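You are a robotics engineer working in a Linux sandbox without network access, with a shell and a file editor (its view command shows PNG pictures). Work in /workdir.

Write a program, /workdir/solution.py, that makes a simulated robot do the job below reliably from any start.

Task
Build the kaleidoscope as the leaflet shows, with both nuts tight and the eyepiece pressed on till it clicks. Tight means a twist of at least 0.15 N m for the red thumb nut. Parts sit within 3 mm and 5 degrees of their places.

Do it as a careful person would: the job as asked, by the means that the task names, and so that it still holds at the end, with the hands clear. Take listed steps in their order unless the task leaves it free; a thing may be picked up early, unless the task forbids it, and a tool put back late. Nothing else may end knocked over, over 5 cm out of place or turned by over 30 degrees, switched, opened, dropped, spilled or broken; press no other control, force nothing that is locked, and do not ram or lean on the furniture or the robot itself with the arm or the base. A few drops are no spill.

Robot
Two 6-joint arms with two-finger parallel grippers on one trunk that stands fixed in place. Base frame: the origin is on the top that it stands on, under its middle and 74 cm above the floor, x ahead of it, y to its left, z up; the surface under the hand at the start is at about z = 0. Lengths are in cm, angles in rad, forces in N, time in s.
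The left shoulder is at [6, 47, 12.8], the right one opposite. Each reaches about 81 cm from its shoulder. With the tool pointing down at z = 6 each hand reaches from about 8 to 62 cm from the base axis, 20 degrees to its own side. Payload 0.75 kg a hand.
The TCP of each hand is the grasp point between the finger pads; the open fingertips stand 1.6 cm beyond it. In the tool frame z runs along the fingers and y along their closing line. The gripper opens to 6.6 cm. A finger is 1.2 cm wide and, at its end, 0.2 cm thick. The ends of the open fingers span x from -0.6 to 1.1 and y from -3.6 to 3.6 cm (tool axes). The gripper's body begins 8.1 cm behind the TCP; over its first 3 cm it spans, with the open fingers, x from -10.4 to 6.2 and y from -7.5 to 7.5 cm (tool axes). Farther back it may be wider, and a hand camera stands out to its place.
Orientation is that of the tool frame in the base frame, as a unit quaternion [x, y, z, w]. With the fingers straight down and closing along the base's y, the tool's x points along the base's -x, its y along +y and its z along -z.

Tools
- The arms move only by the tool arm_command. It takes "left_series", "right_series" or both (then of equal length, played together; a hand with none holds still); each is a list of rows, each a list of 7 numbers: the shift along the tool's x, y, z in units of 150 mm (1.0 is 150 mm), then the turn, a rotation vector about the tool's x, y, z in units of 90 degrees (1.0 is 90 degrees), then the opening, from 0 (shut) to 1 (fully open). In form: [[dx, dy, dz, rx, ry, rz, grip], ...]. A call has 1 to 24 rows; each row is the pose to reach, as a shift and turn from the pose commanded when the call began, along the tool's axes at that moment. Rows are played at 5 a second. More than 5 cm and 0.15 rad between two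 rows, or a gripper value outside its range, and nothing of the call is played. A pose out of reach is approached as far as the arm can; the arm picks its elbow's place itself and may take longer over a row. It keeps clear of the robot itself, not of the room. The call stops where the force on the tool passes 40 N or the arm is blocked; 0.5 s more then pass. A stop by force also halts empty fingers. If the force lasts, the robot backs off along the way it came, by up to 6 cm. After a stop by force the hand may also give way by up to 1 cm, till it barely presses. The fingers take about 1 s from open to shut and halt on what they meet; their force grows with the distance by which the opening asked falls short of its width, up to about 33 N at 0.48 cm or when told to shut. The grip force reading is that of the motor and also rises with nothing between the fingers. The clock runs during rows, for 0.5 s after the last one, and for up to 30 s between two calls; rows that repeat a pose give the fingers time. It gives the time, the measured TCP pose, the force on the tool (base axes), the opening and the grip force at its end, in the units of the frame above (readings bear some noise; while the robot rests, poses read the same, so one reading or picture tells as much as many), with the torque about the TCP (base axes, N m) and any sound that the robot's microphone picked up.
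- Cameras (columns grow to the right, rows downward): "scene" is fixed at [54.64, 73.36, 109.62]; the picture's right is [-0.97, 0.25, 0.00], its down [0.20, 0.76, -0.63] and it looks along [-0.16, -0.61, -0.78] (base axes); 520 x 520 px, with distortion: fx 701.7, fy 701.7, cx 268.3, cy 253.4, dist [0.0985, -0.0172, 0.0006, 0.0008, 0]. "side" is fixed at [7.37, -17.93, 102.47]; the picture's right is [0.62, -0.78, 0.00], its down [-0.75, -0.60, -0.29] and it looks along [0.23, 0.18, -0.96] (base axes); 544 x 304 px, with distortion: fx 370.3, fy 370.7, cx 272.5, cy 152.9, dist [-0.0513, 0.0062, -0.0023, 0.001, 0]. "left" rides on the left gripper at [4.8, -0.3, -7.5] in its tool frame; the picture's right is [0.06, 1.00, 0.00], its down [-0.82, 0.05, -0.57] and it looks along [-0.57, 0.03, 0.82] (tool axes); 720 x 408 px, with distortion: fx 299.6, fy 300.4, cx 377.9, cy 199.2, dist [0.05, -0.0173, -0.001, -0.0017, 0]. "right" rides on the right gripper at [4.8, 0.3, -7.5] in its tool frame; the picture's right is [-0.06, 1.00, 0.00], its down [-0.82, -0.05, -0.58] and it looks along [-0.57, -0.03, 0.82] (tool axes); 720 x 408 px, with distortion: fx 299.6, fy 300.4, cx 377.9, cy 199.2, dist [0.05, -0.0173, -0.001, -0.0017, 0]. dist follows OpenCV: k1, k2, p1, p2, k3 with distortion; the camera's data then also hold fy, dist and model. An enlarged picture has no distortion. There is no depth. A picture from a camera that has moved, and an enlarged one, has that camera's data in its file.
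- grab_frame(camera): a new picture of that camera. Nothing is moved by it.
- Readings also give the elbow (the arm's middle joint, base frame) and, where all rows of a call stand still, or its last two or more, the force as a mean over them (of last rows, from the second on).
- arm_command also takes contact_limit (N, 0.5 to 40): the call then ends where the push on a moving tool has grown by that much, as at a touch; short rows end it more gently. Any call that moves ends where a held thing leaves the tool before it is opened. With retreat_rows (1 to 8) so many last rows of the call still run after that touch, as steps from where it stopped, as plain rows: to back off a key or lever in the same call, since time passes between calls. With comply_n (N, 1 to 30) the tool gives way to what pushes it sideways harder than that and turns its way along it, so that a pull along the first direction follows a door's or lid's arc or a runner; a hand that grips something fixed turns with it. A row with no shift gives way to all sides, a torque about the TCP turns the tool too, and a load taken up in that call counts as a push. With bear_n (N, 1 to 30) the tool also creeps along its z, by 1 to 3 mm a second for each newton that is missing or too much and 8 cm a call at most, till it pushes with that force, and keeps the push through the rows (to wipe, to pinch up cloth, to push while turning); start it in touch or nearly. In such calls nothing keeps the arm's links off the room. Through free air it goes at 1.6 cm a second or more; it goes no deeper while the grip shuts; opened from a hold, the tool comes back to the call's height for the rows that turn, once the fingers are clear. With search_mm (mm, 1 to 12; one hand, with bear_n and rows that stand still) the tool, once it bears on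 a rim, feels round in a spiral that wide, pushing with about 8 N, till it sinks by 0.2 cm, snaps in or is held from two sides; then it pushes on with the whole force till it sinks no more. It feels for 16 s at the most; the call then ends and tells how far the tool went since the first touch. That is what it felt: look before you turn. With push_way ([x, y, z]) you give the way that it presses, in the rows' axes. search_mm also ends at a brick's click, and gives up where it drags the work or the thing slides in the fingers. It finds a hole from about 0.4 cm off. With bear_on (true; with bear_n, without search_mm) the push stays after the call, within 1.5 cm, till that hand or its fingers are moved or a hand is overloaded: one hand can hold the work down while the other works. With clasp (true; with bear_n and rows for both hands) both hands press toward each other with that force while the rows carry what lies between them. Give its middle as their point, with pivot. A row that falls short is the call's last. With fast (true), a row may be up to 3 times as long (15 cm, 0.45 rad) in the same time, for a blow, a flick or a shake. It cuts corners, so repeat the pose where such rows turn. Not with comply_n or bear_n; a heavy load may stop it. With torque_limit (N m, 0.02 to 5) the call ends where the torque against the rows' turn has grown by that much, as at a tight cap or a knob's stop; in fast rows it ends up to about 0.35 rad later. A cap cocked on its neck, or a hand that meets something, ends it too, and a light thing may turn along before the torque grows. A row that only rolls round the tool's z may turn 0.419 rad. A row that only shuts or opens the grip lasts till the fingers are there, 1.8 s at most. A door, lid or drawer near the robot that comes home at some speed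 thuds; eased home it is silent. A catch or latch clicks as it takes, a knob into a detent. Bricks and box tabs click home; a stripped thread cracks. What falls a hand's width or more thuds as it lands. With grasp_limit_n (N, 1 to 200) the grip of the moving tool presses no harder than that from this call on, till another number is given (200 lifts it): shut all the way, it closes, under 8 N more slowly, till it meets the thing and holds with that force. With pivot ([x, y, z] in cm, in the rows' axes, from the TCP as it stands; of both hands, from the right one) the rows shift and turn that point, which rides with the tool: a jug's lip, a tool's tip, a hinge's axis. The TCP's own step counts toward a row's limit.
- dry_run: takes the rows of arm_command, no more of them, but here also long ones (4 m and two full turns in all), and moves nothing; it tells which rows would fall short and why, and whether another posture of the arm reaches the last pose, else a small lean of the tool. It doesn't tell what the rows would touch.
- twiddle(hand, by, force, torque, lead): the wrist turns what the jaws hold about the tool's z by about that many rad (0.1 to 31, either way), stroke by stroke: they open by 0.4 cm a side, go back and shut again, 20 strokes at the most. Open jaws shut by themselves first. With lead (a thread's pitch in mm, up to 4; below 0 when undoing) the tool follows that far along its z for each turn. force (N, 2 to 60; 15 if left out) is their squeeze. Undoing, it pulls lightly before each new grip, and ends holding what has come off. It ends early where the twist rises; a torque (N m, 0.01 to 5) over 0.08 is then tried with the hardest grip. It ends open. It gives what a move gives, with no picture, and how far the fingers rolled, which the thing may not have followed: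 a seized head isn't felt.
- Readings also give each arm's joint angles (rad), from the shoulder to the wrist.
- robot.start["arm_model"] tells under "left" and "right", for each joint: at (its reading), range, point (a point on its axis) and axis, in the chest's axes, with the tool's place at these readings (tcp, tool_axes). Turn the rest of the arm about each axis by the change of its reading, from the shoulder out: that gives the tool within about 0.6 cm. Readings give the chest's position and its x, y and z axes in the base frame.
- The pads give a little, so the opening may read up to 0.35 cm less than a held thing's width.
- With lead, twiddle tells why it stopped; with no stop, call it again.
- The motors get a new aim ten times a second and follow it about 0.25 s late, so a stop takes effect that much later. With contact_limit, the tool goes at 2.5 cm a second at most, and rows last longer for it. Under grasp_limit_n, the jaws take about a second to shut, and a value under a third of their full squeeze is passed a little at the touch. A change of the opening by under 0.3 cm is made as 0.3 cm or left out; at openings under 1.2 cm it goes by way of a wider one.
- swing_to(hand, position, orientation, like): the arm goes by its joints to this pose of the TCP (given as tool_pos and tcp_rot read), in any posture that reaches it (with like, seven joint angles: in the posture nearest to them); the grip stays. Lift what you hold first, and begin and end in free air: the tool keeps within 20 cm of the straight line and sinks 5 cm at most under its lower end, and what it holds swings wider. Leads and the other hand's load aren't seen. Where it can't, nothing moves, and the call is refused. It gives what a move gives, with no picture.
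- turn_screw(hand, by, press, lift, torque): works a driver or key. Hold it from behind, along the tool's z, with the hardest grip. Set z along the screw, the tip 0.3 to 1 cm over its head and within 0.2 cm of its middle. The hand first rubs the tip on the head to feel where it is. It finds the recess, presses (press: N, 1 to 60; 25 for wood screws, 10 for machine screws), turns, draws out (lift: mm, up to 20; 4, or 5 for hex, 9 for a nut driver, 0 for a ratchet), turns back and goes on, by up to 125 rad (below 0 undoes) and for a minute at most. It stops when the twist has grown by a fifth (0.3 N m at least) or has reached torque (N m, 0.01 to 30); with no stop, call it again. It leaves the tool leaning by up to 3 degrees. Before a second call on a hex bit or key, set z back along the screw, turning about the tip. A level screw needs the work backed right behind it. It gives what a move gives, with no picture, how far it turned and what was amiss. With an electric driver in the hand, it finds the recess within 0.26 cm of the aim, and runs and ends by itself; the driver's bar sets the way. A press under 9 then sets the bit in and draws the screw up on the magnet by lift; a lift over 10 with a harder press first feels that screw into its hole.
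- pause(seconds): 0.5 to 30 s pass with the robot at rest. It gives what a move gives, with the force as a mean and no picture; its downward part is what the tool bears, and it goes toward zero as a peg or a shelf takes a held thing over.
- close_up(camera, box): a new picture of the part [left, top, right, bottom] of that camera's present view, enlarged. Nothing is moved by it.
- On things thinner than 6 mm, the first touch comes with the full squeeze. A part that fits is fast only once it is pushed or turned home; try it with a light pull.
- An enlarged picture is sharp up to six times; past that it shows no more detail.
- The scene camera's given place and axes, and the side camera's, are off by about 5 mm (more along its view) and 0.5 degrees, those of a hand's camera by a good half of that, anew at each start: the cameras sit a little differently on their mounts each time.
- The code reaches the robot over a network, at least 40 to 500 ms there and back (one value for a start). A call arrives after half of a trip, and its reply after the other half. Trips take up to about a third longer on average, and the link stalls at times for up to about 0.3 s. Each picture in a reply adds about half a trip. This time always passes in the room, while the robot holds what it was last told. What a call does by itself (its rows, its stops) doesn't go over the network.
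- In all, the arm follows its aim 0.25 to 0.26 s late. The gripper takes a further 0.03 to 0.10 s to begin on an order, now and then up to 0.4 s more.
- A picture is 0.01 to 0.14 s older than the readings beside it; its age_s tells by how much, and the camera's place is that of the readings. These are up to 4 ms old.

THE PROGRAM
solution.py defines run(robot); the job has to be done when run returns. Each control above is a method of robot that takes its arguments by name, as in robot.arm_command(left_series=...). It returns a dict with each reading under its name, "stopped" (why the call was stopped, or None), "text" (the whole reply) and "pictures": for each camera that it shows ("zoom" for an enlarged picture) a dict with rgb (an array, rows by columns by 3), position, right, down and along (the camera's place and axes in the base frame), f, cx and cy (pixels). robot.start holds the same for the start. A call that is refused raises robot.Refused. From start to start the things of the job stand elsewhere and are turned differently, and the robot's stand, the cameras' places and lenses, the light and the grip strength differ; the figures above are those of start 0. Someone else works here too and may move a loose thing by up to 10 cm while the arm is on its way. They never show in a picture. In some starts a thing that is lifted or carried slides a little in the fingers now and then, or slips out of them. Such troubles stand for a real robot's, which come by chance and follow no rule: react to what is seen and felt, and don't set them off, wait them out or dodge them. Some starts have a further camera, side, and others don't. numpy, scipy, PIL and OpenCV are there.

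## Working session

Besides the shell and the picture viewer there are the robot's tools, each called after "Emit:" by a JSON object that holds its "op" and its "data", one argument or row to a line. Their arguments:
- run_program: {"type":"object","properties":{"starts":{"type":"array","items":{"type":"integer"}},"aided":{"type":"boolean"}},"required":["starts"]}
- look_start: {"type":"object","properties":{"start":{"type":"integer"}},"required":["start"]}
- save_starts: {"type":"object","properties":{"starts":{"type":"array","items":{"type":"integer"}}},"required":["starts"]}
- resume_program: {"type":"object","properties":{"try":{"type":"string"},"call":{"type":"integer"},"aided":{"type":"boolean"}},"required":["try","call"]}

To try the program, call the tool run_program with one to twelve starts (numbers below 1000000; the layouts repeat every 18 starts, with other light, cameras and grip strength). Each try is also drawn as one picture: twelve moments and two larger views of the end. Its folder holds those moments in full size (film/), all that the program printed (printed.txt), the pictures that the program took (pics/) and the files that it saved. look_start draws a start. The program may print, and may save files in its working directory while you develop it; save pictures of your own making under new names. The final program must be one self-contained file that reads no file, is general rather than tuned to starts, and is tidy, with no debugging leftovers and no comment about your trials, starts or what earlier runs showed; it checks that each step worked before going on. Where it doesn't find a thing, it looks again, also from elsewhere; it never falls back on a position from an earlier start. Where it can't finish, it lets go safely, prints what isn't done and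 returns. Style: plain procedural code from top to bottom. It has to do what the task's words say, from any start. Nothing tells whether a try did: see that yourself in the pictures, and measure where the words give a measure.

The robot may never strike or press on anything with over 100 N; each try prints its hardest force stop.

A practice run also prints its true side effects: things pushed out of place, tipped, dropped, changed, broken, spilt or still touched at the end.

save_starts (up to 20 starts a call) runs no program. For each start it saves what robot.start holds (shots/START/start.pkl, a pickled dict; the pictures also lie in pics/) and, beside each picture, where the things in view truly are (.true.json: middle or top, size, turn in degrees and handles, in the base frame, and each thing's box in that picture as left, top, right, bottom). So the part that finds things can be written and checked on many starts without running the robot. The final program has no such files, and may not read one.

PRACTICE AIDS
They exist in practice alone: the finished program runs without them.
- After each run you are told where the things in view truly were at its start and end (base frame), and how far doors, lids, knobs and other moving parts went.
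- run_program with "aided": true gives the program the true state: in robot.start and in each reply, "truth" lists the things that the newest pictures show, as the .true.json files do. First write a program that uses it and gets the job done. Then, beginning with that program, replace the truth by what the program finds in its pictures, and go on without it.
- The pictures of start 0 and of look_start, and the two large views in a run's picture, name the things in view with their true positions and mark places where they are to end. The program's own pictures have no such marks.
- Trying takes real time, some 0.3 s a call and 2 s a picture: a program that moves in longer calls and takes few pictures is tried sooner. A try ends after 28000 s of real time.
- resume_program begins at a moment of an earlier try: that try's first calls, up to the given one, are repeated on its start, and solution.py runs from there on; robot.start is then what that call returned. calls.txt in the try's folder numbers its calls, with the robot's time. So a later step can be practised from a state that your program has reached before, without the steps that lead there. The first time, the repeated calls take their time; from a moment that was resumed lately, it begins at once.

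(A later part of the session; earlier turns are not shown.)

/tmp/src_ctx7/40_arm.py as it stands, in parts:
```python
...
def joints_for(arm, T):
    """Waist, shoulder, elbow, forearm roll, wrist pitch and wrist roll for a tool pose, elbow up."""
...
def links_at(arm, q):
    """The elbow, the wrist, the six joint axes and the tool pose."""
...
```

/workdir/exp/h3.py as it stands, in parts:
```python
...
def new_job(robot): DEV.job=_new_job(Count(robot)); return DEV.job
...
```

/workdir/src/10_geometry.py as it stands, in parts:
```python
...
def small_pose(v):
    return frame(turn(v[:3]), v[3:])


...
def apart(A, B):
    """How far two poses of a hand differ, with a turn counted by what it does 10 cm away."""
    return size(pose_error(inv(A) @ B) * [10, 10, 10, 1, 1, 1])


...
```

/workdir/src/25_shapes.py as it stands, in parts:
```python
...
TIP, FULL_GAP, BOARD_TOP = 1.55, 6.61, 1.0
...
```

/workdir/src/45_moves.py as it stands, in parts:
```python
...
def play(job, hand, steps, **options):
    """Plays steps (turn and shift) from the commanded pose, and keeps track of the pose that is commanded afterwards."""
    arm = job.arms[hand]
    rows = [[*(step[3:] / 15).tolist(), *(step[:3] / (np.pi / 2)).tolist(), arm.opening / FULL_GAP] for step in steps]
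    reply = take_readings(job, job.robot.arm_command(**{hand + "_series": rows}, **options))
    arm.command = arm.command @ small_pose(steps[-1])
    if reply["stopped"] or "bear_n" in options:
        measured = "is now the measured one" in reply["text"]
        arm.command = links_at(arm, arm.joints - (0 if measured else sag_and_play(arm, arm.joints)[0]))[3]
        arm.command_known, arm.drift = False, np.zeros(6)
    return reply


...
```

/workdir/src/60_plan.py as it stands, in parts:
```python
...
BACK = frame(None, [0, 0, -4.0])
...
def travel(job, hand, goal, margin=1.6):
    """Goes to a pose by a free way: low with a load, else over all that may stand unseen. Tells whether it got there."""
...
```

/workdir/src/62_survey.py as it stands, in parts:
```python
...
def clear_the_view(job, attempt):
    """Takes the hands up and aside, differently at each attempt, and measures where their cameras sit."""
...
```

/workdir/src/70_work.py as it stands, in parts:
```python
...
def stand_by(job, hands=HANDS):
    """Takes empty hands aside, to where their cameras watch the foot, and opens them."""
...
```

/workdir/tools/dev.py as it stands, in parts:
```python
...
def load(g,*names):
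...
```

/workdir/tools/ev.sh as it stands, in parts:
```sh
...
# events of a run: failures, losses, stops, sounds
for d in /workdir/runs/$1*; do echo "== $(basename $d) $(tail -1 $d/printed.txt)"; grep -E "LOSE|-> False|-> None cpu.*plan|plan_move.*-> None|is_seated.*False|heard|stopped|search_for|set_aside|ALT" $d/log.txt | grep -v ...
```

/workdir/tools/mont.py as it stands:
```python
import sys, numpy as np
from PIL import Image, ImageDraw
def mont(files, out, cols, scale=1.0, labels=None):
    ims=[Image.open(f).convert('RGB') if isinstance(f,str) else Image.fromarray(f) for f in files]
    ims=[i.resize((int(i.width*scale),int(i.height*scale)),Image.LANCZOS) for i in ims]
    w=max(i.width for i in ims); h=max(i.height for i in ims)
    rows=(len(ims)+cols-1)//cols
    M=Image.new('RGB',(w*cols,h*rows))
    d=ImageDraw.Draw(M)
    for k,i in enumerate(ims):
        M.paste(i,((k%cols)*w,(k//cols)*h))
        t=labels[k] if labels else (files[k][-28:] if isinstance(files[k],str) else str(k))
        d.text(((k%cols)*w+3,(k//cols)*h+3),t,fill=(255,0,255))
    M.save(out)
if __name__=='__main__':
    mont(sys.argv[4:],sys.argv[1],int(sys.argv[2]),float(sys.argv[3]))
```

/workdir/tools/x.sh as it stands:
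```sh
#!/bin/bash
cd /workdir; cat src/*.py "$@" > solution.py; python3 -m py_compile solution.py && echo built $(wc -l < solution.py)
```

Emit:
{"op": "run_program", "data": {
  "starts": [0,1,6,7,9,10,12,15,16,17],
  "aided": true
}}

```text
start 0: the program ran to its end; ended at 1203 s after 701 calls; force stops 0; side effects: none; picture: runs/024_start0/film.png
truly, at the start (base frame, cm): kaleidoscope foot middle [34.0, -7.3, 6.8], turned -75.0 degrees; round mirror middle [27.9, 18.6, 2.0], turned 133.0 degrees; black spacer middle [29.2, 28.2, 0.9], turned -79.0 degrees; blue glass wheel middle [38.8, 16.0, 2.0], turned -91.0 degrees; orange glass wheel middle [22.5, -27.9, 2.0], turned -57.0 degrees; wooden arm middle [46.9, -16.1, 1.7], turned -91.0 degrees; brass tube middle [53.7, -29.3, 6.4], turned -91.0 degrees; mirror prism middle [47.6, 4.9, 6.9], turned -91.0 degrees; red thumb nut middle [21.6, 26.3, 1.2], turned 90.0 degrees; red thumb nut middle [41.0, -21.6, 1.9], turned -37.0 degrees; black eyepiece middle [47.9, 15.4, 2.2], turned 178.0 degrees; kaleidoscope board middle [47.5, -3.1, 1.6], turned -91.0 degrees; blue glass block middle [35.8, 37.7, 1.1], turned -100.0 degrees; blue glass block middle [27.5, 37.8, 1.1], turned 75.0 degrees; kaleidoscope leaflet middle [62.2, -3.3, 14.3], turned -91.0 degrees; white glass block middle [44.8, 38.3, 1.1], turned -105.0 degrees
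truly, at the end (base frame, cm): kaleidoscope foot middle [33.6, -8.0, 6.8], turned -73.0 degrees; round mirror middle [33.7, -8.2, 3.9], turned -90.0 degrees; black spacer middle [32.5, -4.2, 4.5], turned 133.0 degrees; blue glass wheel middle [32.5, -4.1, 6.4], turned -104.0 degrees; orange glass wheel middle [32.5, -4.1, 8.4], turned -41.0 degrees; wooden arm middle [34.5, -11.1, 10.9], turned -73.0 degrees; brass tube middle [33.6, -8.2, 13.8], turned -32.0 degrees; mirror prism middle [33.6, -8.2, 14.6], turned -158.0 degrees; red thumb nut middle [32.4, -4.1, 10.4], turned 107.0 degrees; red thumb nut middle [35.5, -14.5, 12.5], turned -88.0 degrees; black eyepiece middle [33.6, -8.2, 20.4], turned 90.0 degrees; blue glass block middle [27.5, 37.8, 1.1], turned 75.0 degrees; blue glass block middle [35.8, 37.7, 1.1], turned -100.0 degrees; white glass block middle [44.8, 38.3, 1.1], turned -105.0 degrees; green glass block middle [27.2, 49.3, 1.1], turned -15.0 degrees; blue glass block middle [35.6, 48.5, 1.1], turned -30.0 degrees
The kaleidoscope is built.

start 1: the program ran to its end; ended at 1219 s after 676 calls; force stops 0; side effects: none; picture: runs/024_start1/film.png
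truly, at the start (base frame, cm): kaleidoscope foot middle [36.0, -4.0, 6.8], turned -90.0 degrees; round mirror middle [21.7, -5.4, 1.7], turned -34.0 degrees; black spacer middle [29.2, 23.1, 1.9], turned -153.0 degrees; blue glass wheel middle [38.5, 15.0, 2.0], turned -90.0 degrees; orange glass wheel middle [30.0, -23.0, 2.0], turned -90.0 degrees; wooden arm middle [34.5, -32.9, 1.7], turned 4.0 degrees; brass tube middle [47.2, -24.0, 6.4], turned 94.0 degrees; mirror prism middle [47.5, 4.0, 6.9], turned -90.0 degrees; red thumb nut middle [20.3, -12.9, 1.2], turned -88.0 degrees; red thumb nut middle [21.3, 16.7, 1.2], turned 104.0 degrees; black eyepiece middle [48.2, 15.7, 2.2], turned 165.0 degrees; blue glass block middle [35.8, 32.7, 1.1], turned -100.0 degrees; blue glass block middle [27.5, 32.8, 1.1], turned 75.0 degrees; kaleidoscope board middle [47.5, -4.0, 1.6], turned -90.0 degrees; white glass block middle [44.8, 33.3, 1.1], turned -105.0 degrees; kaleidoscope leaflet middle [62.2, -4.0, 14.3], turned -90.0 degrees
truly, at the end (base frame, cm): kaleidoscope foot middle [36.1, -3.3, 6.8], turned -90.0 degrees; round mirror middle [36.0, -3.5, 3.9], turned -123.0 degrees; black spacer middle [36.1, 0.8, 4.5], turned -48.0 degrees; blue glass wheel middle [36.2, 0.7, 6.4], turned 135.0 degrees; orange glass wheel middle [36.1, 0.7, 8.4], turned 59.0 degrees; wooden arm middle [36.1, -6.4, 10.9], turned -91.0 degrees; brass tube middle [36.1, -3.4, 13.8], turned 124.0 degrees; mirror prism middle [36.1, -3.4, 14.6], turned -90.0 degrees; red thumb nut middle [36.0, -10.1, 12.5], turned 113.0 degrees; red thumb nut middle [36.1, 0.7, 10.4], turned -49.0 degrees; black eyepiece middle [36.1, -3.4, 20.4], turned 75.0 degrees; blue glass block middle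 [27.5, 32.8, 1.1], turned 75.0 degrees; blue glass block middle [35.8, 32.7, 1.1], turned -100.0 degrees; white glass block middle [44.8, 33.3, 1.1], turned -105.0 degrees; blue glass block middle [35.6, 43.5, 1.1], turned -30.0 degrees; green glass block middle [27.2, 44.3, 1.1], turned -15.0 degrees
The kaleidoscope is built.

start 6: the program ran to its end; ended at 1184 s after 701 calls; force stops 0; side effects: none; picture: runs/024_start6/film.png
truly, at the start (base frame, cm): kaleidoscope foot middle [29.7, -4.0, 6.8], turned -90.0 degrees; round mirror middle [35.6, 24.7, 2.0], turned -42.0 degrees; black spacer middle [18.4, 16.4, 1.9], turned 170.0 degrees; blue glass wheel middle [32.2, 15.0, 2.0], turned -90.0 degrees; orange glass wheel middle [21.1, -25.9, 2.0], turned 162.0 degrees; wooden arm middle [40.7, -17.0, 1.7], turned -90.0 degrees; brass tube middle [45.7, -33.5, 6.4], turned 77.0 degrees; mirror prism middle [41.2, 4.0, 6.9], turned -90.0 degrees; red thumb nut middle [32.3, -29.0, 1.9], turned 2.0 degrees; red thumb nut middle [32.7, -17.3, 1.9], turned -54.0 degrees; black eyepiece middle [47.2, 22.6, 2.2], turned -145.0 degrees; kaleidoscope board middle [41.2, -4.0, 1.6], turned -90.0 degrees; kaleidoscope leaflet middle [55.9, -4.0, 14.3], turned -90.0 degrees; blue glass block middle [30.8, 32.7, 1.1], turned -100.0 degrees; blue glass block middle [22.5, 32.8, 1.1], turned 75.0 degrees; white glass block middle [39.8, 33.3, 1.1], turned -105.0 degrees
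truly, at the end (base frame, cm): kaleidoscope foot middle [29.5, -4.0, 6.8], turned -91.0 degrees; round mirror middle [29.4, -4.2, 3.9], turned -102.0 degrees; black spacer middle [29.5, 0.0, 4.5], turned -175.0 degrees; blue glass wheel middle [29.5, 0.0, 6.4], turned -105.0 degrees; orange glass wheel middle [29.5, 0.0, 8.4], turned 161.0 degrees; wooden arm middle [29.4, -7.2, 10.9], turned -90.0 degrees; brass tube middle [29.4, -4.2, 13.8], turned 123.0 degrees; mirror prism middle [29.3, -4.2, 14.6], turned -86.0 degrees; red thumb nut middle [29.4, -10.8, 12.5], turned 8.0 degrees; red thumb nut middle [29.5, 0.0, 10.4], turned -96.0 degrees; black eyepiece middle [29.4, -4.2, 20.4], turned -83.0 degrees; blue glass block middle [22.5, 32.8, 1.1], turned 75.0 degrees; blue glass block middle [30.8, 32.7, 1.1], turned -100.0 degrees; white glass block middle [39.8, 33.3, 1.1], turned -105.0 degrees; green glass block middle [22.2, 44.3, 1.1], turned -15.0 degrees; blue glass block middle [30.6, 43.5, 1.1], turned -30.0 degrees
The kaleidoscope is built.

start 7: the program ran to its end; ended at 1433 s after 840 calls; force stops 0; side effects: none; picture: runs/024_start7/film.png
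truly, at the start (base frame, cm): kaleidoscope foot middle [29.9, -5.6, 6.8], turned 116.0 degrees; round mirror middle [48.8, 8.7, 2.0], turned 86.0 degrees; black spacer middle [46.8, 20.6, 1.9], turned -2.0 degrees; blue glass wheel middle [36.9, 13.4, 2.0], turned -5.0 degrees; orange glass wheel middle [31.4, -30.4, 2.0], turned 4.0 degrees; wooden arm middle [46.7, -17.1, 1.7], turned -90.0 degrees; brass tube middle [50.5, -46.3, 2.0], turned 1.0 degrees; mirror prism middle [47.3, 3.9, 6.9], turned -90.0 degrees; red thumb nut middle [37.3, 24.1, 1.9], turned -86.0 degrees; red thumb nut middle [25.3, 10.7, 1.9], turned 116.0 degrees; black eyepiece middle [27.2, 24.9, 2.2], turned 92.0 degrees; kaleidoscope board middle [47.2, -4.1, 1.6], turned -90.0 degrees; blue glass block middle [35.8, 32.7, 1.1], turned -100.0 degrees; blue glass block middle [27.5, 32.8, 1.1], turned 75.0 degrees; white glass block middle [44.8, 33.3, 1.1], turned -105.0 degrees; kaleidoscope leaflet middle [61.9, -4.1, 14.3], turned -90.0 degrees
truly, at the end (base frame, cm): kaleidoscope foot middle [29.7, -4.2, 6.8], turned 114.0 degrees; blue glass wheel middle [31.4, -7.8, 6.4], turned 140.0 degrees; orange glass wheel middle [31.4, -7.8, 8.4], turned 29.0 degrees; wooden arm middle [28.4, -1.2, 10.9], turned 115.0 degrees; brass tube middle [29.6, -4.0, 13.8], turned 175.0 degrees; mirror prism middle [29.6, -4.0, 14.6], turned -82.0 degrees; red thumb nut middle [31.4, -7.8, 10.4], turned -1.0 degrees; red thumb nut middle [26.9, 2.0, 12.5], turned 63.0 degrees; black eyepiece middle [29.6, -4.0, 20.4], turned -140.0 degrees; blue glass block middle [27.5, 32.8, 1.1], turned 75.0 degrees; blue glass block middle [35.8, 32.7, 1.1], turned -100.0 degrees; green glass block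 middle [27.2, 44.3, 1.1], turned -15.0 degrees; white glass block middle [44.8, 33.3, 1.1], turned -105.0 degrees; blue glass block middle [35.6, 43.5, 1.1], turned -30.0 degrees; blue glass block middle [44.0, 43.2, 1.1], turned -80.0 degrees; kaleidoscope board middle [47.3, -4.1, 1.6], turned -90.0 degrees
The kaleidoscope is built.

start 9: the program ran to its end; ended at 578 s after 296 calls; force stops 1, the hardest at 43 N; side effects: none; picture: runs/024_start9/film.png
truly, at the start (base frame, cm): kaleidoscope foot middle [31.0, 1.0, 6.8], turned -90.0 degrees; round mirror middle [19.0, 11.7, 2.0], turned -163.0 degrees; black spacer middle [15.3, 27.9, 0.9], turned 90.0 degrees; blue glass wheel middle [34.5, 19.5, 2.0], turned -172.0 degrees; orange glass wheel middle [23.4, -26.9, 2.0], turned -77.0 degrees; wooden arm middle [42.0, -12.0, 1.7], turned -90.0 degrees; brass tube middle [35.0, -21.3, 6.4], turned -59.0 degrees; mirror prism middle [42.5, 9.0, 6.9], turned -90.0 degrees; red thumb nut middle [16.0, 1.7, 1.2], turned 91.0 degrees; red thumb nut middle [16.3, -3.3, 1.2], turned -112.0 degrees; black eyepiece middle [41.1, 30.1, 2.2], turned -147.0 degrees; kaleidoscope board middle [42.5, 1.0, 1.6], turned -90.0 degrees; kaleidoscope leaflet middle [57.2, 1.0, 14.3], turned -90.0 degrees; blue glass block middle [30.8, 37.7, 1.1], turned -100.0 degrees; white glass block middle [39.8, 38.3, 1.1], turned -105.0 degrees; blue glass block middle [22.5, 37.8, 1.1], turned 75.0 degrees
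truly, at the end (base frame, cm): kaleidoscope foot middle [31.0, 1.0, 6.8], turned -90.0 degrees; round mirror middle [19.0, 11.7, 2.0], turned -163.0 degrees; black spacer middle [15.3, 27.9, 0.9], turned 90.0 degrees; blue glass wheel middle [46.1, 25.4, 2.0], turned 171.0 degrees; orange glass wheel middle [23.4, -26.9, 2.0], turned -77.0 degrees; wooden arm middle [41.0, -12.6, 1.7], turned -80.0 degrees; brass tube middle [35.0, -21.3, 6.4], turned -59.0 degrees; mirror prism middle [42.5, 9.0, 6.9], turned -90.0 degrees; red thumb nut middle [16.0, 1.7, 1.2], turned 91.0 degrees; red thumb nut middle [16.3, -3.3, 1.2], turned -112.0 degrees; black eyepiece middle [40.8, 31.6, 2.0], turned -138.0 degrees; white glass block middle [39.8, 38.3, 1.1], turned -105.0 degrees; kaleidoscope board middle [42.5, 1.0, 1.6], turned -90.0 degrees; kaleidoscope leaflet middle [54.8, -18.4, 14.3], turned -79.0 degrees; blue glass block middle [38.9, 48.2, 1.1], turned -80.0 degrees; blue glass block middle [30.8, 37.7, 1.1], turned -100.0 degrees
Not done: spacer, mirror, blue wheel, orange wheel, axle nut, arm, post nut, tube, prism, eyepiece.

start 10: the program ran to its end; ended at 1221 s after 752 calls; force stops 0; side effects: none; picture: runs/024_start10/film.png
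truly, at the start (base frame, cm): kaleidoscope foot middle [28.0, -1.0, 6.8], turned -87.0 degrees; round mirror middle [37.9, 2.3, 2.0], turned 84.0 degrees; black spacer middle [39.8, 12.6, 1.9], turned -150.0 degrees; blue glass wheel middle [29.5, 18.1, 2.0], turned -87.0 degrees; orange glass wheel middle [17.2, -26.3, 2.0], turned -157.0 degrees; wooden arm middle [39.7, -13.4, 1.7], turned -87.0 degrees; brass tube middle [44.3, -26.1, 6.4], turned -54.0 degrees; mirror prism middle [39.1, 7.6, 6.9], turned -87.0 degrees; red thumb nut middle [40.6, 18.3, 1.9], turned 94.0 degrees; red thumb nut middle [31.7, -28.3, 1.9], turned -153.0 degrees; black eyepiece middle [43.4, 27.9, 2.2], turned -156.0 degrees; kaleidoscope board middle [39.5, -0.4, 1.6], turned -87.0 degrees; kaleidoscope leaflet middle [54.2, 0.4, 14.3], turned -87.0 degrees; blue glass block middle [30.8, 37.7, 1.1], turned -100.0 degrees; white glass block middle [39.8, 38.3, 1.1], turned -105.0 degrees; blue glass block middle [22.5, 37.8, 1.1], turned 75.0 degrees
truly, at the end (base frame, cm): kaleidoscope foot middle [27.9, -1.3, 6.8], turned -87.0 degrees; round mirror middle [28.0, -1.4, 3.9], turned -34.0 degrees; black spacer middle [27.7, 2.8, 4.5], turned 76.0 degrees; blue glass wheel middle [27.7, 2.8, 6.4], turned -100.0 degrees; orange glass wheel middle [27.7, 2.7, 8.4], turned -155.0 degrees; wooden arm middle [28.1, -4.4, 10.9], turned -87.0 degrees; brass tube middle [27.9, -1.4, 13.8], turned -19.0 degrees; mirror prism middle [27.9, -1.4, 14.6], turned -105.0 degrees; red thumb nut middle [27.7, 2.7, 10.4], turned 156.0 degrees; red thumb nut middle [28.2, -8.0, 12.5], turned -137.0 degrees; black eyepiece middle [27.9, -1.4, 20.4], turned 164.0 degrees; blue glass block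 middle [22.5, 37.8, 1.1], turned 75.0 degrees; blue glass block middle [30.8, 37.7, 1.1], turned -100.0 degrees; white glass block middle [39.8, 38.3, 1.1], turned -105.0 degrees; green glass block middle [22.2, 49.3, 1.1], turned -15.0 degrees; blue glass block middle [30.6, 48.5, 1.1], turned -30.0 degrees
The kaleidoscope is built.

start 12: the program ran to its end; ended at 1308 s after 760 calls; force stops 0; side effects: none; picture: runs/024_start12/film.png
truly, at the start (base frame, cm): kaleidoscope foot middle [30.1, -1.1, 6.8], turned -89.0 degrees; round mirror middle [41.3, -1.2, 2.0], turned 93.0 degrees; black spacer middle [47.4, 29.0, 1.9], turned 43.0 degrees; blue glass wheel middle [32.3, 17.9, 2.0], turned -89.0 degrees; orange glass wheel middle [16.2, -23.6, 1.9], turned -116.0 degrees; wooden arm middle [41.3, -14.0, 1.7], turned -89.0 degrees; brass tube middle [44.4, -26.9, 6.4], turned -151.0 degrees; mirror prism middle [41.5, 7.1, 6.9], turned -89.0 degrees; red thumb nut middle [42.1, 24.7, 1.9], turned -95.0 degrees; red thumb nut middle [42.7, 14.5, 1.9], turned -33.0 degrees; black eyepiece middle [22.6, 24.8, 2.2], turned 171.0 degrees; kaleidoscope board middle [41.6, -0.9, 1.6], turned -89.0 degrees; kaleidoscope leaflet middle [56.3, -0.7, 14.3], turned -89.0 degrees; white glass block middle [39.8, 38.3, 1.1], turned -105.0 degrees; blue glass block middle [30.8, 37.7, 1.1], turned -100.0 degrees; blue glass block middle [22.5, 37.8, 1.1], turned 75.0 degrees
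truly, at the end (base frame, cm): kaleidoscope foot middle [30.1, -0.5, 6.8], turned -89.0 degrees; round mirror middle [30.1, -0.7, 3.9], turned 99.0 degrees; blue glass wheel middle [30.0, 3.5, 6.4], turned -103.0 degrees; orange glass wheel middle [30.0, 3.5, 8.4], turned 79.0 degrees; wooden arm middle [30.0, -3.7, 10.9], turned -88.0 degrees; brass tube middle [29.9, -0.7, 13.8], turned -120.0 degrees; mirror prism middle [29.9, -0.7, 14.6], turned -119.0 degrees; red thumb nut middle [30.0, 3.5, 10.4], turned -124.0 degrees; red thumb nut middle [30.2, -7.3, 12.5], turned -66.0 degrees; black eyepiece middle [29.9, -0.7, 20.4], turned 20.0 degrees; blue glass block middle [22.5, 37.8, 1.1], turned 75.0 degrees; blue glass block middle [30.8, 37.7, 1.1], turned -100.0 degrees; white glass block middle [39.8, 38.3, 1.1], turned -105.0 degrees; green glass block middle [22.2, 49.3, 1.1], turned -15.0 degrees; blue glass block middle [30.6, 48.5, 1.1], turned -30.0 degrees; blue glass block middle [38.9, 48.2, 1.1], turned -80.0 degrees
The kaleidoscope is built.

start 15: the program ran to its end; ended at 1162 s after 716 calls; force stops 0; side effects: none; picture: runs/024_start15/film.png
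truly, at the start (base frame, cm): kaleidoscope foot middle [30.0, 0.4, 6.8], turned -92.0 degrees; round mirror middle [41.5, -0.2, 2.0], turned -99.0 degrees; black spacer middle [18.5, 11.4, 1.9], turned 29.0 degrees; blue glass wheel middle [29.3, 19.0, 2.0], turned 91.0 degrees; orange glass wheel middle [19.5, -27.2, 2.0], turned -179.0 degrees; wooden arm middle [31.1, -16.6, 1.7], turned -98.0 degrees; brass tube middle [33.5, -40.9, 2.1], turned 3.0 degrees; mirror prism middle [41.8, 8.1, 6.9], turned -92.0 degrees; red thumb nut middle [17.4, -12.3, 1.9], turned -101.0 degrees; red thumb nut middle [42.6, -25.0, 1.9], turned 146.0 degrees; black eyepiece middle [35.0, 29.1, 2.2], turned -76.0 degrees; kaleidoscope board middle [41.5, 0.1, 1.6], turned -92.0 degrees; kaleidoscope leaflet middle [56.2, -0.4, 14.3], turned -92.0 degrees; blue glass block middle [30.8, 37.7, 1.1], turned -100.0 degrees; white glass block middle [39.8, 38.3, 1.1], turned -105.0 degrees; blue glass block middle [22.5, 37.8, 1.1], turned 75.0 degrees
truly, at the end (base frame, cm): kaleidoscope foot middle [28.7, 0.2, 6.8], turned -86.0 degrees; round mirror middle [28.8, 0.0, 3.9], turned -99.0 degrees; black spacer middle [28.4, 4.2, 4.5], turned 48.0 degrees; blue glass wheel middle [28.5, 4.2, 6.4], turned 80.0 degrees; orange glass wheel middle [28.4, 4.2, 8.4], turned -175.0 degrees; wooden arm middle [28.9, -3.0, 10.9], turned -86.0 degrees; brass tube middle [28.7, 0.0, 13.8], turned 49.0 degrees; mirror prism middle [28.6, 0.0, 14.6], turned -116.0 degrees; red thumb nut middle [28.4, 4.2, 10.4], turned -72.0 degrees; red thumb nut middle [29.2, -6.6, 12.5], turned -173.0 degrees; black eyepiece middle [28.7, 0.0, 20.4], turned -117.0 degrees; blue glass block middle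 [22.5, 37.8, 1.1], turned 75.0 degrees; blue glass block middle [30.8, 37.7, 1.1], turned -100.0 degrees; white glass block middle [39.8, 38.3, 1.1], turned -105.0 degrees; green glass block middle [22.2, 49.3, 1.1], turned -15.0 degrees; blue glass block middle [30.6, 48.5, 1.1], turned -30.0 degrees
The kaleidoscope is built.

start 16: the program ran to its end; ended at 1327 s after 710 calls; force stops 0; side effects: none; picture: runs/024_start16/film.png
truly, at the start (base frame, cm): kaleidoscope foot middle [31.0, -4.0, 6.8], turned -90.0 degrees; round mirror middle [16.9, 18.1, 1.7], turned 171.0 degrees; black spacer middle [43.6, 13.6, 1.9], turned 110.0 degrees; blue glass wheel middle [33.5, 15.0, 2.0], turned -90.0 degrees; orange glass wheel middle [22.4, -28.9, 2.0], turned 88.0 degrees; wooden arm middle [42.0, -17.0, 1.7], turned -90.0 degrees; brass tube middle [42.3, -32.4, 6.4], turned -146.0 degrees; mirror prism middle [42.5, 4.0, 6.9], turned -90.0 degrees; red thumb nut middle [16.4, -14.0, 1.1], turned 15.0 degrees; red thumb nut middle [30.8, -19.4, 1.9], turned 154.0 degrees; black eyepiece middle [47.5, 23.7, 2.2], turned 156.0 degrees; kaleidoscope board middle [42.5, -4.0, 1.6], turned -90.0 degrees; kaleidoscope leaflet middle [57.2, -4.0, 14.3], turned -90.0 degrees; white glass block middle [39.8, 33.3, 1.1], turned -105.0 degrees; blue glass block middle [30.8, 32.7, 1.1], turned -100.0 degrees; blue glass block middle [22.5, 32.8, 1.1], turned 75.0 degrees
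truly, at the end (base frame, cm): kaleidoscope foot middle [30.5, -4.7, 6.8], turned -89.0 degrees; round mirror middle [30.4, -4.9, 3.9], turned -96.0 degrees; black spacer middle [30.4, -0.7, 4.5], turned 97.0 degrees; blue glass wheel middle [30.4, -0.7, 6.4], turned -104.0 degrees; orange glass wheel middle [30.4, -0.7, 8.4], turned 104.0 degrees; wooden arm middle [30.5, -7.9, 10.9], turned -89.0 degrees; brass tube middle [30.4, -4.9, 13.8], turned -102.0 degrees; mirror prism middle [30.4, -5.0, 14.6], turned -85.0 degrees; red thumb nut middle [30.4, -0.7, 10.4], turned -105.0 degrees; red thumb nut middle [30.6, -11.5, 12.5], turned 119.0 degrees; black eyepiece middle [30.4, -4.9, 20.4], turned -142.0 degrees; blue glass block middle [22.5, 32.8, 1.1], turned 75.0 degrees; blue glass block middle [30.8, 32.7, 1.1], turned -100.0 degrees; white glass block middle [39.8, 33.3, 1.1], turned -105.0 degrees; green glass block middle [22.2, 44.3, 1.1], turned -15.0 degrees; blue glass block middle [30.6, 43.5, 1.1], turned -30.0 degrees
The kaleidoscope is built.

start 17: the program ran to its end; ended at 1245 s after 695 calls; force stops 0; side effects: none; picture: runs/024_start17/film.png
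truly, at the start (base frame, cm): kaleidoscope foot middle [31.0, 1.0, 6.8], turned -90.0 degrees; round mirror middle [16.5, 3.4, 1.6], turned 54.0 degrees; black spacer middle [26.4, 32.0, 0.9], turned -84.0 degrees; blue glass wheel middle [33.5, 20.0, 2.0], turned -90.0 degrees; orange glass wheel middle [21.3, -17.4, 2.0], turned 110.0 degrees; wooden arm middle [42.0, -12.0, 1.7], turned -90.0 degrees; brass tube middle [33.0, -28.2, 6.4], turned 112.0 degrees; mirror prism middle [42.5, 9.0, 6.9], turned -90.0 degrees; red thumb nut middle [33.4, -17.5, 1.9], turned -91.0 degrees; red thumb nut middle [17.6, 11.4, 1.9], turned -71.0 degrees; black eyepiece middle [48.9, 30.3, 2.2], turned -72.0 degrees; kaleidoscope board middle [42.5, 1.0, 1.6], turned -90.0 degrees; kaleidoscope leaflet middle [57.2, 1.0, 14.3], turned -90.0 degrees; blue glass block middle [30.8, 37.7, 1.1], turned -100.0 degrees; white glass block middle [39.8, 38.3, 1.1], turned -105.0 degrees; blue glass block middle [22.5, 37.8, 1.1], turned 75.0 degrees
truly, at the end (base frame, cm): kaleidoscope foot middle [31.1, 1.3, 6.8], turned -91.0 degrees; round mirror middle [31.0, 1.1, 3.9], turned 126.0 degrees; black spacer middle [31.1, 5.3, 4.5], turned -43.0 degrees; blue glass wheel middle [31.1, 5.3, 6.4], turned -106.0 degrees; orange glass wheel middle [31.1, 5.3, 8.4], turned 124.0 degrees; wooden arm middle [31.0, -1.9, 10.9], turned -92.0 degrees; brass tube middle [31.1, 1.2, 13.8], turned 140.0 degrees; mirror prism middle [31.1, 1.2, 14.6], turned -102.0 degrees; red thumb nut middle [30.9, -5.5, 12.5], turned -83.0 degrees; red thumb nut middle [31.2, 5.3, 10.4], turned -57.0 degrees; black eyepiece middle [31.1, 1.2, 20.4], turned -117.0 degrees; blue glass block middle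 [22.5, 37.8, 1.1], turned 75.0 degrees; blue glass block middle [30.8, 37.7, 1.1], turned -100.0 degrees; white glass block middle [39.8, 38.3, 1.1], turned -105.0 degrees; blue glass block middle [30.6, 48.5, 1.1], turned -30.0 degrees; green glass block middle [22.2, 49.3, 1.1], turned -15.0 degrees
The kaleidoscope is built.
```

```bash
cd /workdir && sed 's/ cpu.*//; s/  */ /g; s/the commanded pose is now the measured one//; s/arm_command//' runs/024_start9/log.txt | cut -c1-200 | uniq | head -60
```

```text
 10 #7 find_fixture 1 foot -> True
 10 #7 find_fixture 1 board -> True
 10 #7 find_station -> True
 82 #35 calibrate_arms -> True
 140 #61 look_round d1 12
 140 #61 find_fixture 10 board -> True
 164 #71 look_round d2 5
 164 #71 best_pose orange wheel 0.85 [ 23.64 -26.72 2.1 ] lean 0
 187 #82 look_round d3 6
 187 #82 best_pose blue wheel 0.88 [34.88 19.65 2.11] lean 0
 214 #93 look_round d4 6
 214 #93 best_pose arm 0.81 [ 42.31 -11.9 1.73] lean 0
 236 #104 look_round d5 6
 236 #104 best_pose tube 0.83 [ 35.27 -21.14 6.56] lean 0
 268 #118 look_round d6 6
 268 #118 best_pose axle nut 0.81 [16.64 -3.1 1.34] lean 28
 297 #130 look_round d7 6
 297 #130 best_pose post nut 0.66 [16.36 1.92 1.38] lean 90
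 317 #139 look_round d8 5
 317 #139 best_pose eyepiece 0.80 [41.5 30.27 2.2 ] lean 0
 340 #149 look_round d9 6
 340 #149 best_pose prism 0.75 [42.83 9.09 6.89] lean 0
 360 #158 look_round d10 5
 360 #158 best_pose spacer 0.86 [15.69 28.12 0.99] lean 90
 389 #170 look_round d11 5
 389 #170 best_pose mirror 0.47 [21.71 49.06 1.01] lean 92
 418 #183 look_round d12 6
 418 #183 best_pose mirror 0.80 [19.36 11.88 2.07] lean 0
 424 #185 plan_move spacer -> left lean 60 cost 3.6 open 3.5 place None
 429 #187 sight d13 left 1 spacer 0.89/2 mm[0.1 0.1 0. ] deg[-0. -0. -0.]
 436 #189 settle False 2 [ 67.4 -101. 28.9]
 436 #189 trail mm[ 67.4 -101. 28.9] dq[ 2.5 8. -17.4 -15.1 1.8 -42.7] drift[0. 0. 0. 0. 0. 0.] F [3.3, -1.7, -2.3] T [0.02, -0.03, -0.02] gap 3.5
 436 #193 trail q [-0.68 0.43 1.86 -0.7 1.17 -1.24] d14
 443 #196 LOSE spacer [14.8 28.13 0.99] truth ([15.3, 27.9, 0.9], 90.0, 90, [-0.2, 2.0])
 443 #196 pick_up spacer left lean 60 cost 3.6 open 3.5 place None -> False
 467 #208 !  ['stopped in row 12 (left hand): the force on the tool passed its limit at 43 N (the readings are from after the stop); ']
 467 #208 travel left [10.59 16.69 20.5 ] 2.5 -> False
 468 #209 travel left [27.93 36.55 20.28] 2.5 -> False
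 468 #209 travel left [26.05 30.29 26.68] -> False
 468 #209 look_round d15 5
 468 #209 travel left [26.05 30.29 26.68] -> False
 468 #212 travel left [13.4 25.45 17.84] 2.5 -> False
 468 #212 travel left [27.12 38.35 18.86] 2.5 -> False
 468 #212 travel left [26.05 30.29 26.68] -> False
 468 #212 look_round d16 3
 468 #212 best_pose spacer 0.83 [15.76 28.09 0.99] lean 90
 468 #212 search_for spacer -> True
 468 #212 travel left [26.05 30.29 26.68] -> False
 468 #212 plan_move spacer -> left lean 45 cost 4.0 open 3.5 place None
 468 #212 travel left [19.15 28.11 4.9 ] -> False
 468 #213 LOSE spacer [14.86 28.08 0.98] truth ([15.3, 27.9, 0.9], 90.0, 90, [-0.2, 2.0])
 468 #213 pick_up spacer left lean 45 cost 4.0 open 3.5 place None -> False
 468 #213 travel left [26.05 30.29 26.68] -> False
 468 #217 travel left [-1.1 18.82 19.82] 2.5 -> False
 468 #217 travel left [22.89 35.65 21.64] 2.5 -> False
 468 #217 travel left [22.61 20.52 19.99] 2.5 -> False
 468 #217 travel left [26.05 30.29 26.68] -> False
 468 #217 look_round d17 4
 468 #217 travel left [26.05 30.29 26.68] -> False
 468 #220 travel left [15.18 16.47 18.76] 2.5 -> False
```

View /workdir/runs/024_start9/film.png

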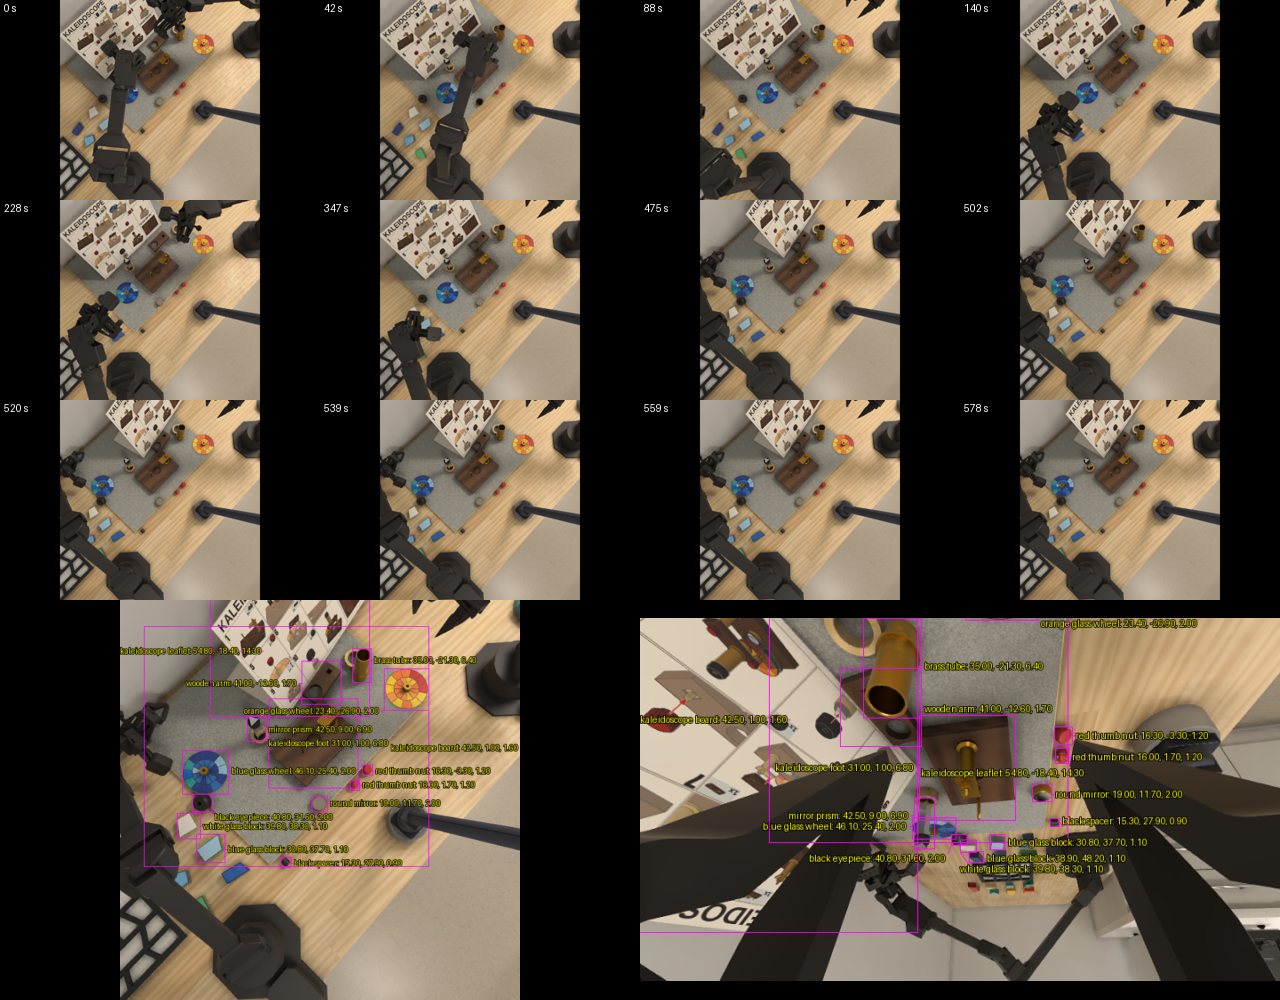

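```bash
cd /workdir && cat > /tmp/a.py <<'E'
from dev import *
load(globals(),'00','10')
d=pickle.load(open(glob.glob('/workdir/runs/024_start9/d013_*')[0],'rb')); h=pickle.load(open(glob.glob('/workdir/runs/024_start9/d014_*')[0],'rb'))
print('at sight',d['before']['left'],'goal',h['goal'],'held',h['poses']['left'],sep='\n')
r=pickle.load(open(glob.glob('/workdir/runs/024_start9/d012_*')[0],'rb'))
P={n:T.round(4).tolist() for n,T in d['before'].items() if isinstance(n,str) and n not in('left','right','scene','side','base')}
open('/workdir/exp/e32.py','w').write('''
P=%r
GOAL=np.array(%r)
def run(robot):
    job=new_job(robot); clear_the_view(job,0)
    job.poses.update({n:np.array(T) for n,T in P.items()})
    stand_by(job)
    global play
    _play=play
    def play(job,hand,steps,**o):
        arm=job.arms[hand]
        rows = [[*(step[3:] / 15).tolist(), *(step[:3] / (np.pi / 2)).tolist(), arm.opening / FULL_GAP] for step in steps]
        d=robot.dry_run(**{hand+'_series':rows}); print('DRY',{k:v for k,v in d.items() if k!='pictures'})
        print('joints',np.array([joints_for(arm,arm.command@small_pose(s)) for s in steps]))
        r=_play(job,hand,steps,**o); print('TEXT',[l for l in r['text'].split('\\n') if not l.startswith(('right_','chest','truth'))],r['stopped'],'apart',apart(arm.command,links_at(arm,arm.joints)[3])); return r
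    job.arms['left'].opening=3.5
    print(travel(job,'left',GOAL@BACK))
    r=robot.arm_command(left_series=[[0,0,-.1,0,0,0,.5]]*2); print(r['left_tool_pos'],r['left_joint angles'])
'''%(P,h['goal'].round(5).tolist()))
E
./py /tmp/a.py; tools/x.sh exp/h3.py exp/e32.py
```

```text
at sight
[[-0.464 -0.741 -0.486 25.471]
 [-0.689  0.647 -0.327 19.238]
 [ 0.556  0.183 -0.811  8.25 ]
 [ 0.     0.     0.     1.   ]]
goal
[[-0.866  0.    -0.5   16.696]
 [ 0.     1.     0.    28.134]
 [ 0.5   -0.    -0.866  1.746]
 [ 0.     0.     0.     1.   ]]
held
[[-0.471 -0.734 -0.489 23.32 ]
 [-0.693  0.651 -0.31  18.055]
 [ 0.546  0.193 -0.815  4.588]
 [ 0.     0.     0.     1.   ]]
built 2072
```

Emit:
{"op": "run_program", "data": {
  "starts": [9],
  "aided": true
}}

```text
start 9: the program ran to its end; ended at 24 s after 13 calls; force stops 0; side effects: none; picture: runs/025_start9/film.png
truly, at the start (base frame, cm): kaleidoscope foot middle [31.0, 1.0, 6.8], turned -90.0 degrees; round mirror middle [19.0, 11.7, 2.0], turned -163.0 degrees; black spacer middle [15.3, 27.9, 0.9], turned 90.0 degrees; blue glass wheel middle [34.5, 19.5, 2.0], turned -172.0 degrees; orange glass wheel middle [23.4, -26.9, 2.0], turned -77.0 degrees; wooden arm middle [42.0, -12.0, 1.7], turned -90.0 degrees; brass tube middle [35.0, -21.3, 6.4], turned -59.0 degrees; mirror prism middle [42.5, 9.0, 6.9], turned -90.0 degrees; red thumb nut middle [16.0, 1.7, 1.2], turned 91.0 degrees; red thumb nut middle [16.3, -3.3, 1.2], turned -112.0 degrees; black eyepiece middle [41.1, 30.1, 2.2], turned -147.0 degrees; kaleidoscope board middle [42.5, 1.0, 1.6], turned -90.0 degrees; kaleidoscope leaflet middle [57.2, 1.0, 14.3], turned -90.0 degrees; blue glass block middle [30.8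, 37.7, 1.1], turned -100.0 degrees; white glass block middle [39.8, 38.3, 1.1], turned -105.0 degrees; blue glass block middle [22.5, 37.8, 1.1], turned 75.0 degrees
truly, at the end (base frame, cm): kaleidoscope foot middle [31.0, 1.0, 6.8], turned -90.0 degrees; round mirror middle [19.0, 11.7, 2.0], turned -163.0 degrees; black spacer middle [15.3, 27.9, 0.9], turned 90.0 degrees; blue glass wheel middle [34.5, 19.5, 2.0], turned -172.0 degrees; orange glass wheel middle [23.4, -26.9, 2.0], turned -77.0 degrees; wooden arm middle [42.0, -12.0, 1.7], turned -90.0 degrees; brass tube middle [35.0, -21.3, 6.4], turned -59.0 degrees; mirror prism middle [42.5, 9.0, 6.9], turned -90.0 degrees; red thumb nut middle [16.0, 1.7, 1.2], turned 91.0 degrees; red thumb nut middle [16.3, -3.3, 1.2], turned -112.0 degrees; black eyepiece middle [41.1, 30.1, 2.2], turned -147.0 degrees; blue glass block middle [22.5, 37.8, 1.1], turned 75.0 degrees; blue glass block middle [30.8, 37.7, 1.1], turned -100.0 degrees; green glass block middle [22.2, 49.3, 1.1], turned -15.0 degrees; white glass block middle [39.8, 38.3, 1.1], turned -105.0 degrees; blue glass block middle [30.6, 48.5, 1.1], turned -30.0 degrees
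t_top_z': [1.0, 2.9]}, {'name': 'black spacer', 'centre': [15.3, 27.9, 0.9], 'size': [1.8, 1.8, 1.8], 'yaw': 90.0, 'tilt': 90, 'foot_top_z': [-0.2, 2.0]}, {'name': 'blue glass wheel', 'centre': [34.5, 19.5, 2.0], 'size': [11.4, 11.4, 2.0], 'yaw': -172.0, 'tilt': 0, 'foot_top_z': [1.0, 3.0]}, {'name': 'orange glass wheel', 'centre': [23.4, -26.9, 2.0], 'size': [11.4, 11.4, 2.0], 'yaw': -77.0, 'tilt': 0, 'foot_top_z': [1.0, 3.0]}, {'name': 'wooden arm', 'centre': [42.0, -12.0, 1.7], 'size': [11.2, 5.2, 1.4], 'yaw': -90.0, 'tilt': 0, 'foot_top_z': [1.0, 2.4]}, {'name': 'brass tube', 'centre': [35.0, -21.3, 6.4], 'size': [4.4, 4.4, 10.8], 'yaw': -59.0, 'tilt': 0, 'foot_top_z': [1.0, 11.8]}, {'name': 'mirror prism', 'centre': [42.5, 9.0, 6.9], 'size': [2.9, 2.9, 11.8], 'yaw': -90.0, 'tilt': 0, 'foot_top_z': [1.0, 12.8]}, {'name': 'red thumb nut', 'centre': [16.0, 1.7, 1.2], 'size': [2.4, 2.4, 1.8], 'yaw': 91.0, 'tilt': 90, 'foot_top_z': [-0.5, 2.9]}, {'name': 'red thumb nut', 'centre': [16.3, -3.3, 1.2], 'size': [2.4, 2.4, 1.8], 'yaw': -112.0, 'tilt': 27, 'foot_top_z': [-0.4, 2.7]}, {'name': 'black eyepiece', 'centre': [41.1, 30.1, 2.2], 'size': [4.3, 4.3, 2.3], 'yaw': -147.0, 'tilt': 0, 'foot_top_z': [1.0, 3.3]}, {'name': 'blue glass block', 'centre': [22.5, 37.8, 1.1], 'size': [6.2, 2.9, 2.2], 'yaw': 75.0, 'tilt': 0, 'foot_top_z': [0.0, 2.2]}, {'name': 'blue glass block', 'centre': [30.8, 37.7, 1.1], 'size': [6.4, 3.9, 2.2], 'yaw': -100.0, 'tilt': 0, 'foot_top_z': [0.0, 2.2]}, {'name': 'green glass block', 'centre': [22.2, 49.3, 1.1], 'size': [5.4, 3.3, 2.2], 'yaw': -15.0, 'tilt': 0, 'foot_top_z': [0.0, 2.2]}, {'name': 'white glass block', 'centre': [39.8, 38.3, 1.1], 'size': [5.2, 4.5, 2.2], 'yaw': -105.0, 'tilt': 0, 'foot_top_z': [0.0, 2.2]}, {'name': 'blue glass block',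 'centre': [30.6, 48.5, 1.1], 'size': [4.6, 4.5, 2.2], 'yaw': -30.0, 'tilt': 0, 'foot_top_z': [0.0, 2.2]}]}
joints [[-0.69  0.23  2.06 -0.34  1.28 -0.52]]
TEXT ['t: 22.5', 'left_tool_pos: [18.9, 27.94, 5.38]', 'left_tcp_rot: [0.002, 0.967, -0.003, -0.256]', 'left_contact_force: [0.4, 0.5, 1.7]', 'left_mean force: [0.68, -0.4, 1.96]', 'left_ft_torque: [0.08, 0.09, -0.06]', 'left_finger_gap: 3.5', 'left_gripper_force: 0.1', 'left_joint angles: [0.693, 0.04, 0.0, 2.253, 0.342, 1.278, 0.517]', 'left_elbow: [11.52, 42.4, 42.51]', "left joints allow a turn about the tool's z of: [3.491, -2.443]"] None apart 0.1620271230041136
True
[19.27, 28.09, 6.1] [0.681, 0.04, 0.0, 2.229, 0.333, 1.321, 0.517]
```

```bash
cd /workdir && sed "s/'truth': \[.*//" runs/025_start9/printed.txt | cut -c1-700 | head -50; sed -n 183,210p runs/024_start9/calls.txt | tr '\n' ';'
```

```text
DRY {'stopped': None, 'text': 'every row is in reach', 'every row is in reach': '', 
joints [[-0.47 -0.3   1.74 -0.31  1.45  0.99]
 [-0.48 -0.27  1.75 -0.31  1.46  0.87]
 [-0.5  -0.25  1.76 -0.31  1.48  0.75]
 [-0.52 -0.23  1.76 -0.32  1.5   0.63]
 [-0.53 -0.2   1.77 -0.32  1.52  0.52]
 [-0.55 -0.18  1.78 -0.32  1.53  0.4 ]
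 [-0.57 -0.16  1.78 -0.32  1.55  0.28]
 [-0.58 -0.14  1.79 -0.32  1.57  0.16]
 [-0.6  -0.11  1.79 -0.32  1.59  0.04]
 [-0.61 -0.09  1.8  -0.32  1.6  -0.07]
 [-0.63 -0.07  1.81 -0.32  1.62 -0.19]
 [-0.65 -0.05  1.81 -0.33  1.64 -0.31]
 [-0.66 -0.02  1.82 -0.33  1.66 -0.43]
 [-0.68 -0.    1.82 -0.33  1.67 -0.55]
 [-0.7   0.02  1.83 -0.33  1.69 -0.66]
 [-0.69  0.02  1.83 -0.33  1.69 -0.66]
 [-0.69  0.07  1.89 -0.33  1.58 -0.62]
 [-0.69  0.13  1.94 -0.34  1.48 -0.59]
 [-0.69  0.18  2.   -0.34  1.38 -0.55]
 [-0.69  0.23  2.06 -0.34  1.28 -0.52]]
TEXT ['t: 21.1', 'left_tool_pos: [18.92, 27.93, 5.5]', 'left_tcp_rot: [0.002, 0.967, -0.003, -0.256]', 'left_contact_force: [-0.1, -1.6, 2.6]', 'left_ft_torque: [0.08, 0.06, -0.07]', 'left_finger_gap: 3.5', 'left_gripper_force: 0.0', 'left_joint angles: [0.693, 0.037, 0.0, 2.25, 0.342, 1.283, 0.517]', 'left_elbow: [11.39, 42.5, 42.59]', "left joints allow a turn about the tool's z of: [3.491, -2.443]"] None apart 0.08332058151088723
DRY {'stopped': None, 'text': 'every row is in reach', 'every row is in reach': '', 
joints [[-0.69  0.23  2.06 -0.34  1.28 -0.52]]
TEXT ['t: 22.5', 'left_tool_pos: [18.9, 27.94, 5.38]', 'left_tcp_rot: [0.002, 0.967, -0.003, -0.256]', 'left_contact_force: [0.4, 0.5, 1.7]', 'left_mean force: [0.68, -0.4, 1.96]', 'left_ft_torque: [0.08, 0.09, -0.06]', 'left_finger_gap: 3.5', 'left_gripper_force: 0.1', 'left_joint angles: [0.693, 0.04, 0.0, 2.253, 0.342, 1.278, 0.517]', 'left_elbow: [11.52, 42.4, 42.51]', "left joints allow a turn about the tool's z of: [3.491, -2.443]"] None apart 0.1620271230041136
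True
[19.27, 28.09, 6.1] [0.681, 0.04, 0.0, 2.229, 0.333, 1.321, 0.517]
183 417.5 s arm_command;184 420.4 s arm_command;185 423.6 s arm_command;186 428.8 s arm_command;187 429.2 s close_up;188 434.3 s arm_command;189 435.5 s arm_command;190 435.9 s close_up;191 436.4 s close_up;192 437.0 s close_up;193 437.6 s close_up;194 440.1 s arm_command;195 442.9 s arm_command;196 443.3 s grab_frame;197 445.0 s arm_command;198 449.9 s arm_command;199 451.6 s arm_command;200 453.3 s arm_command;201 454.1 s grab_frame;202 454.7 s grab_frame;203 455.2 s grab_frame;204 455.9 s grab_frame;205 460.9 s arm_command;206 463.0 s arm_command;207 463.3 s grab_frame;208 466.7 s arm_command;209 467.8 s swing_to;210 469.8 s close_up;
```

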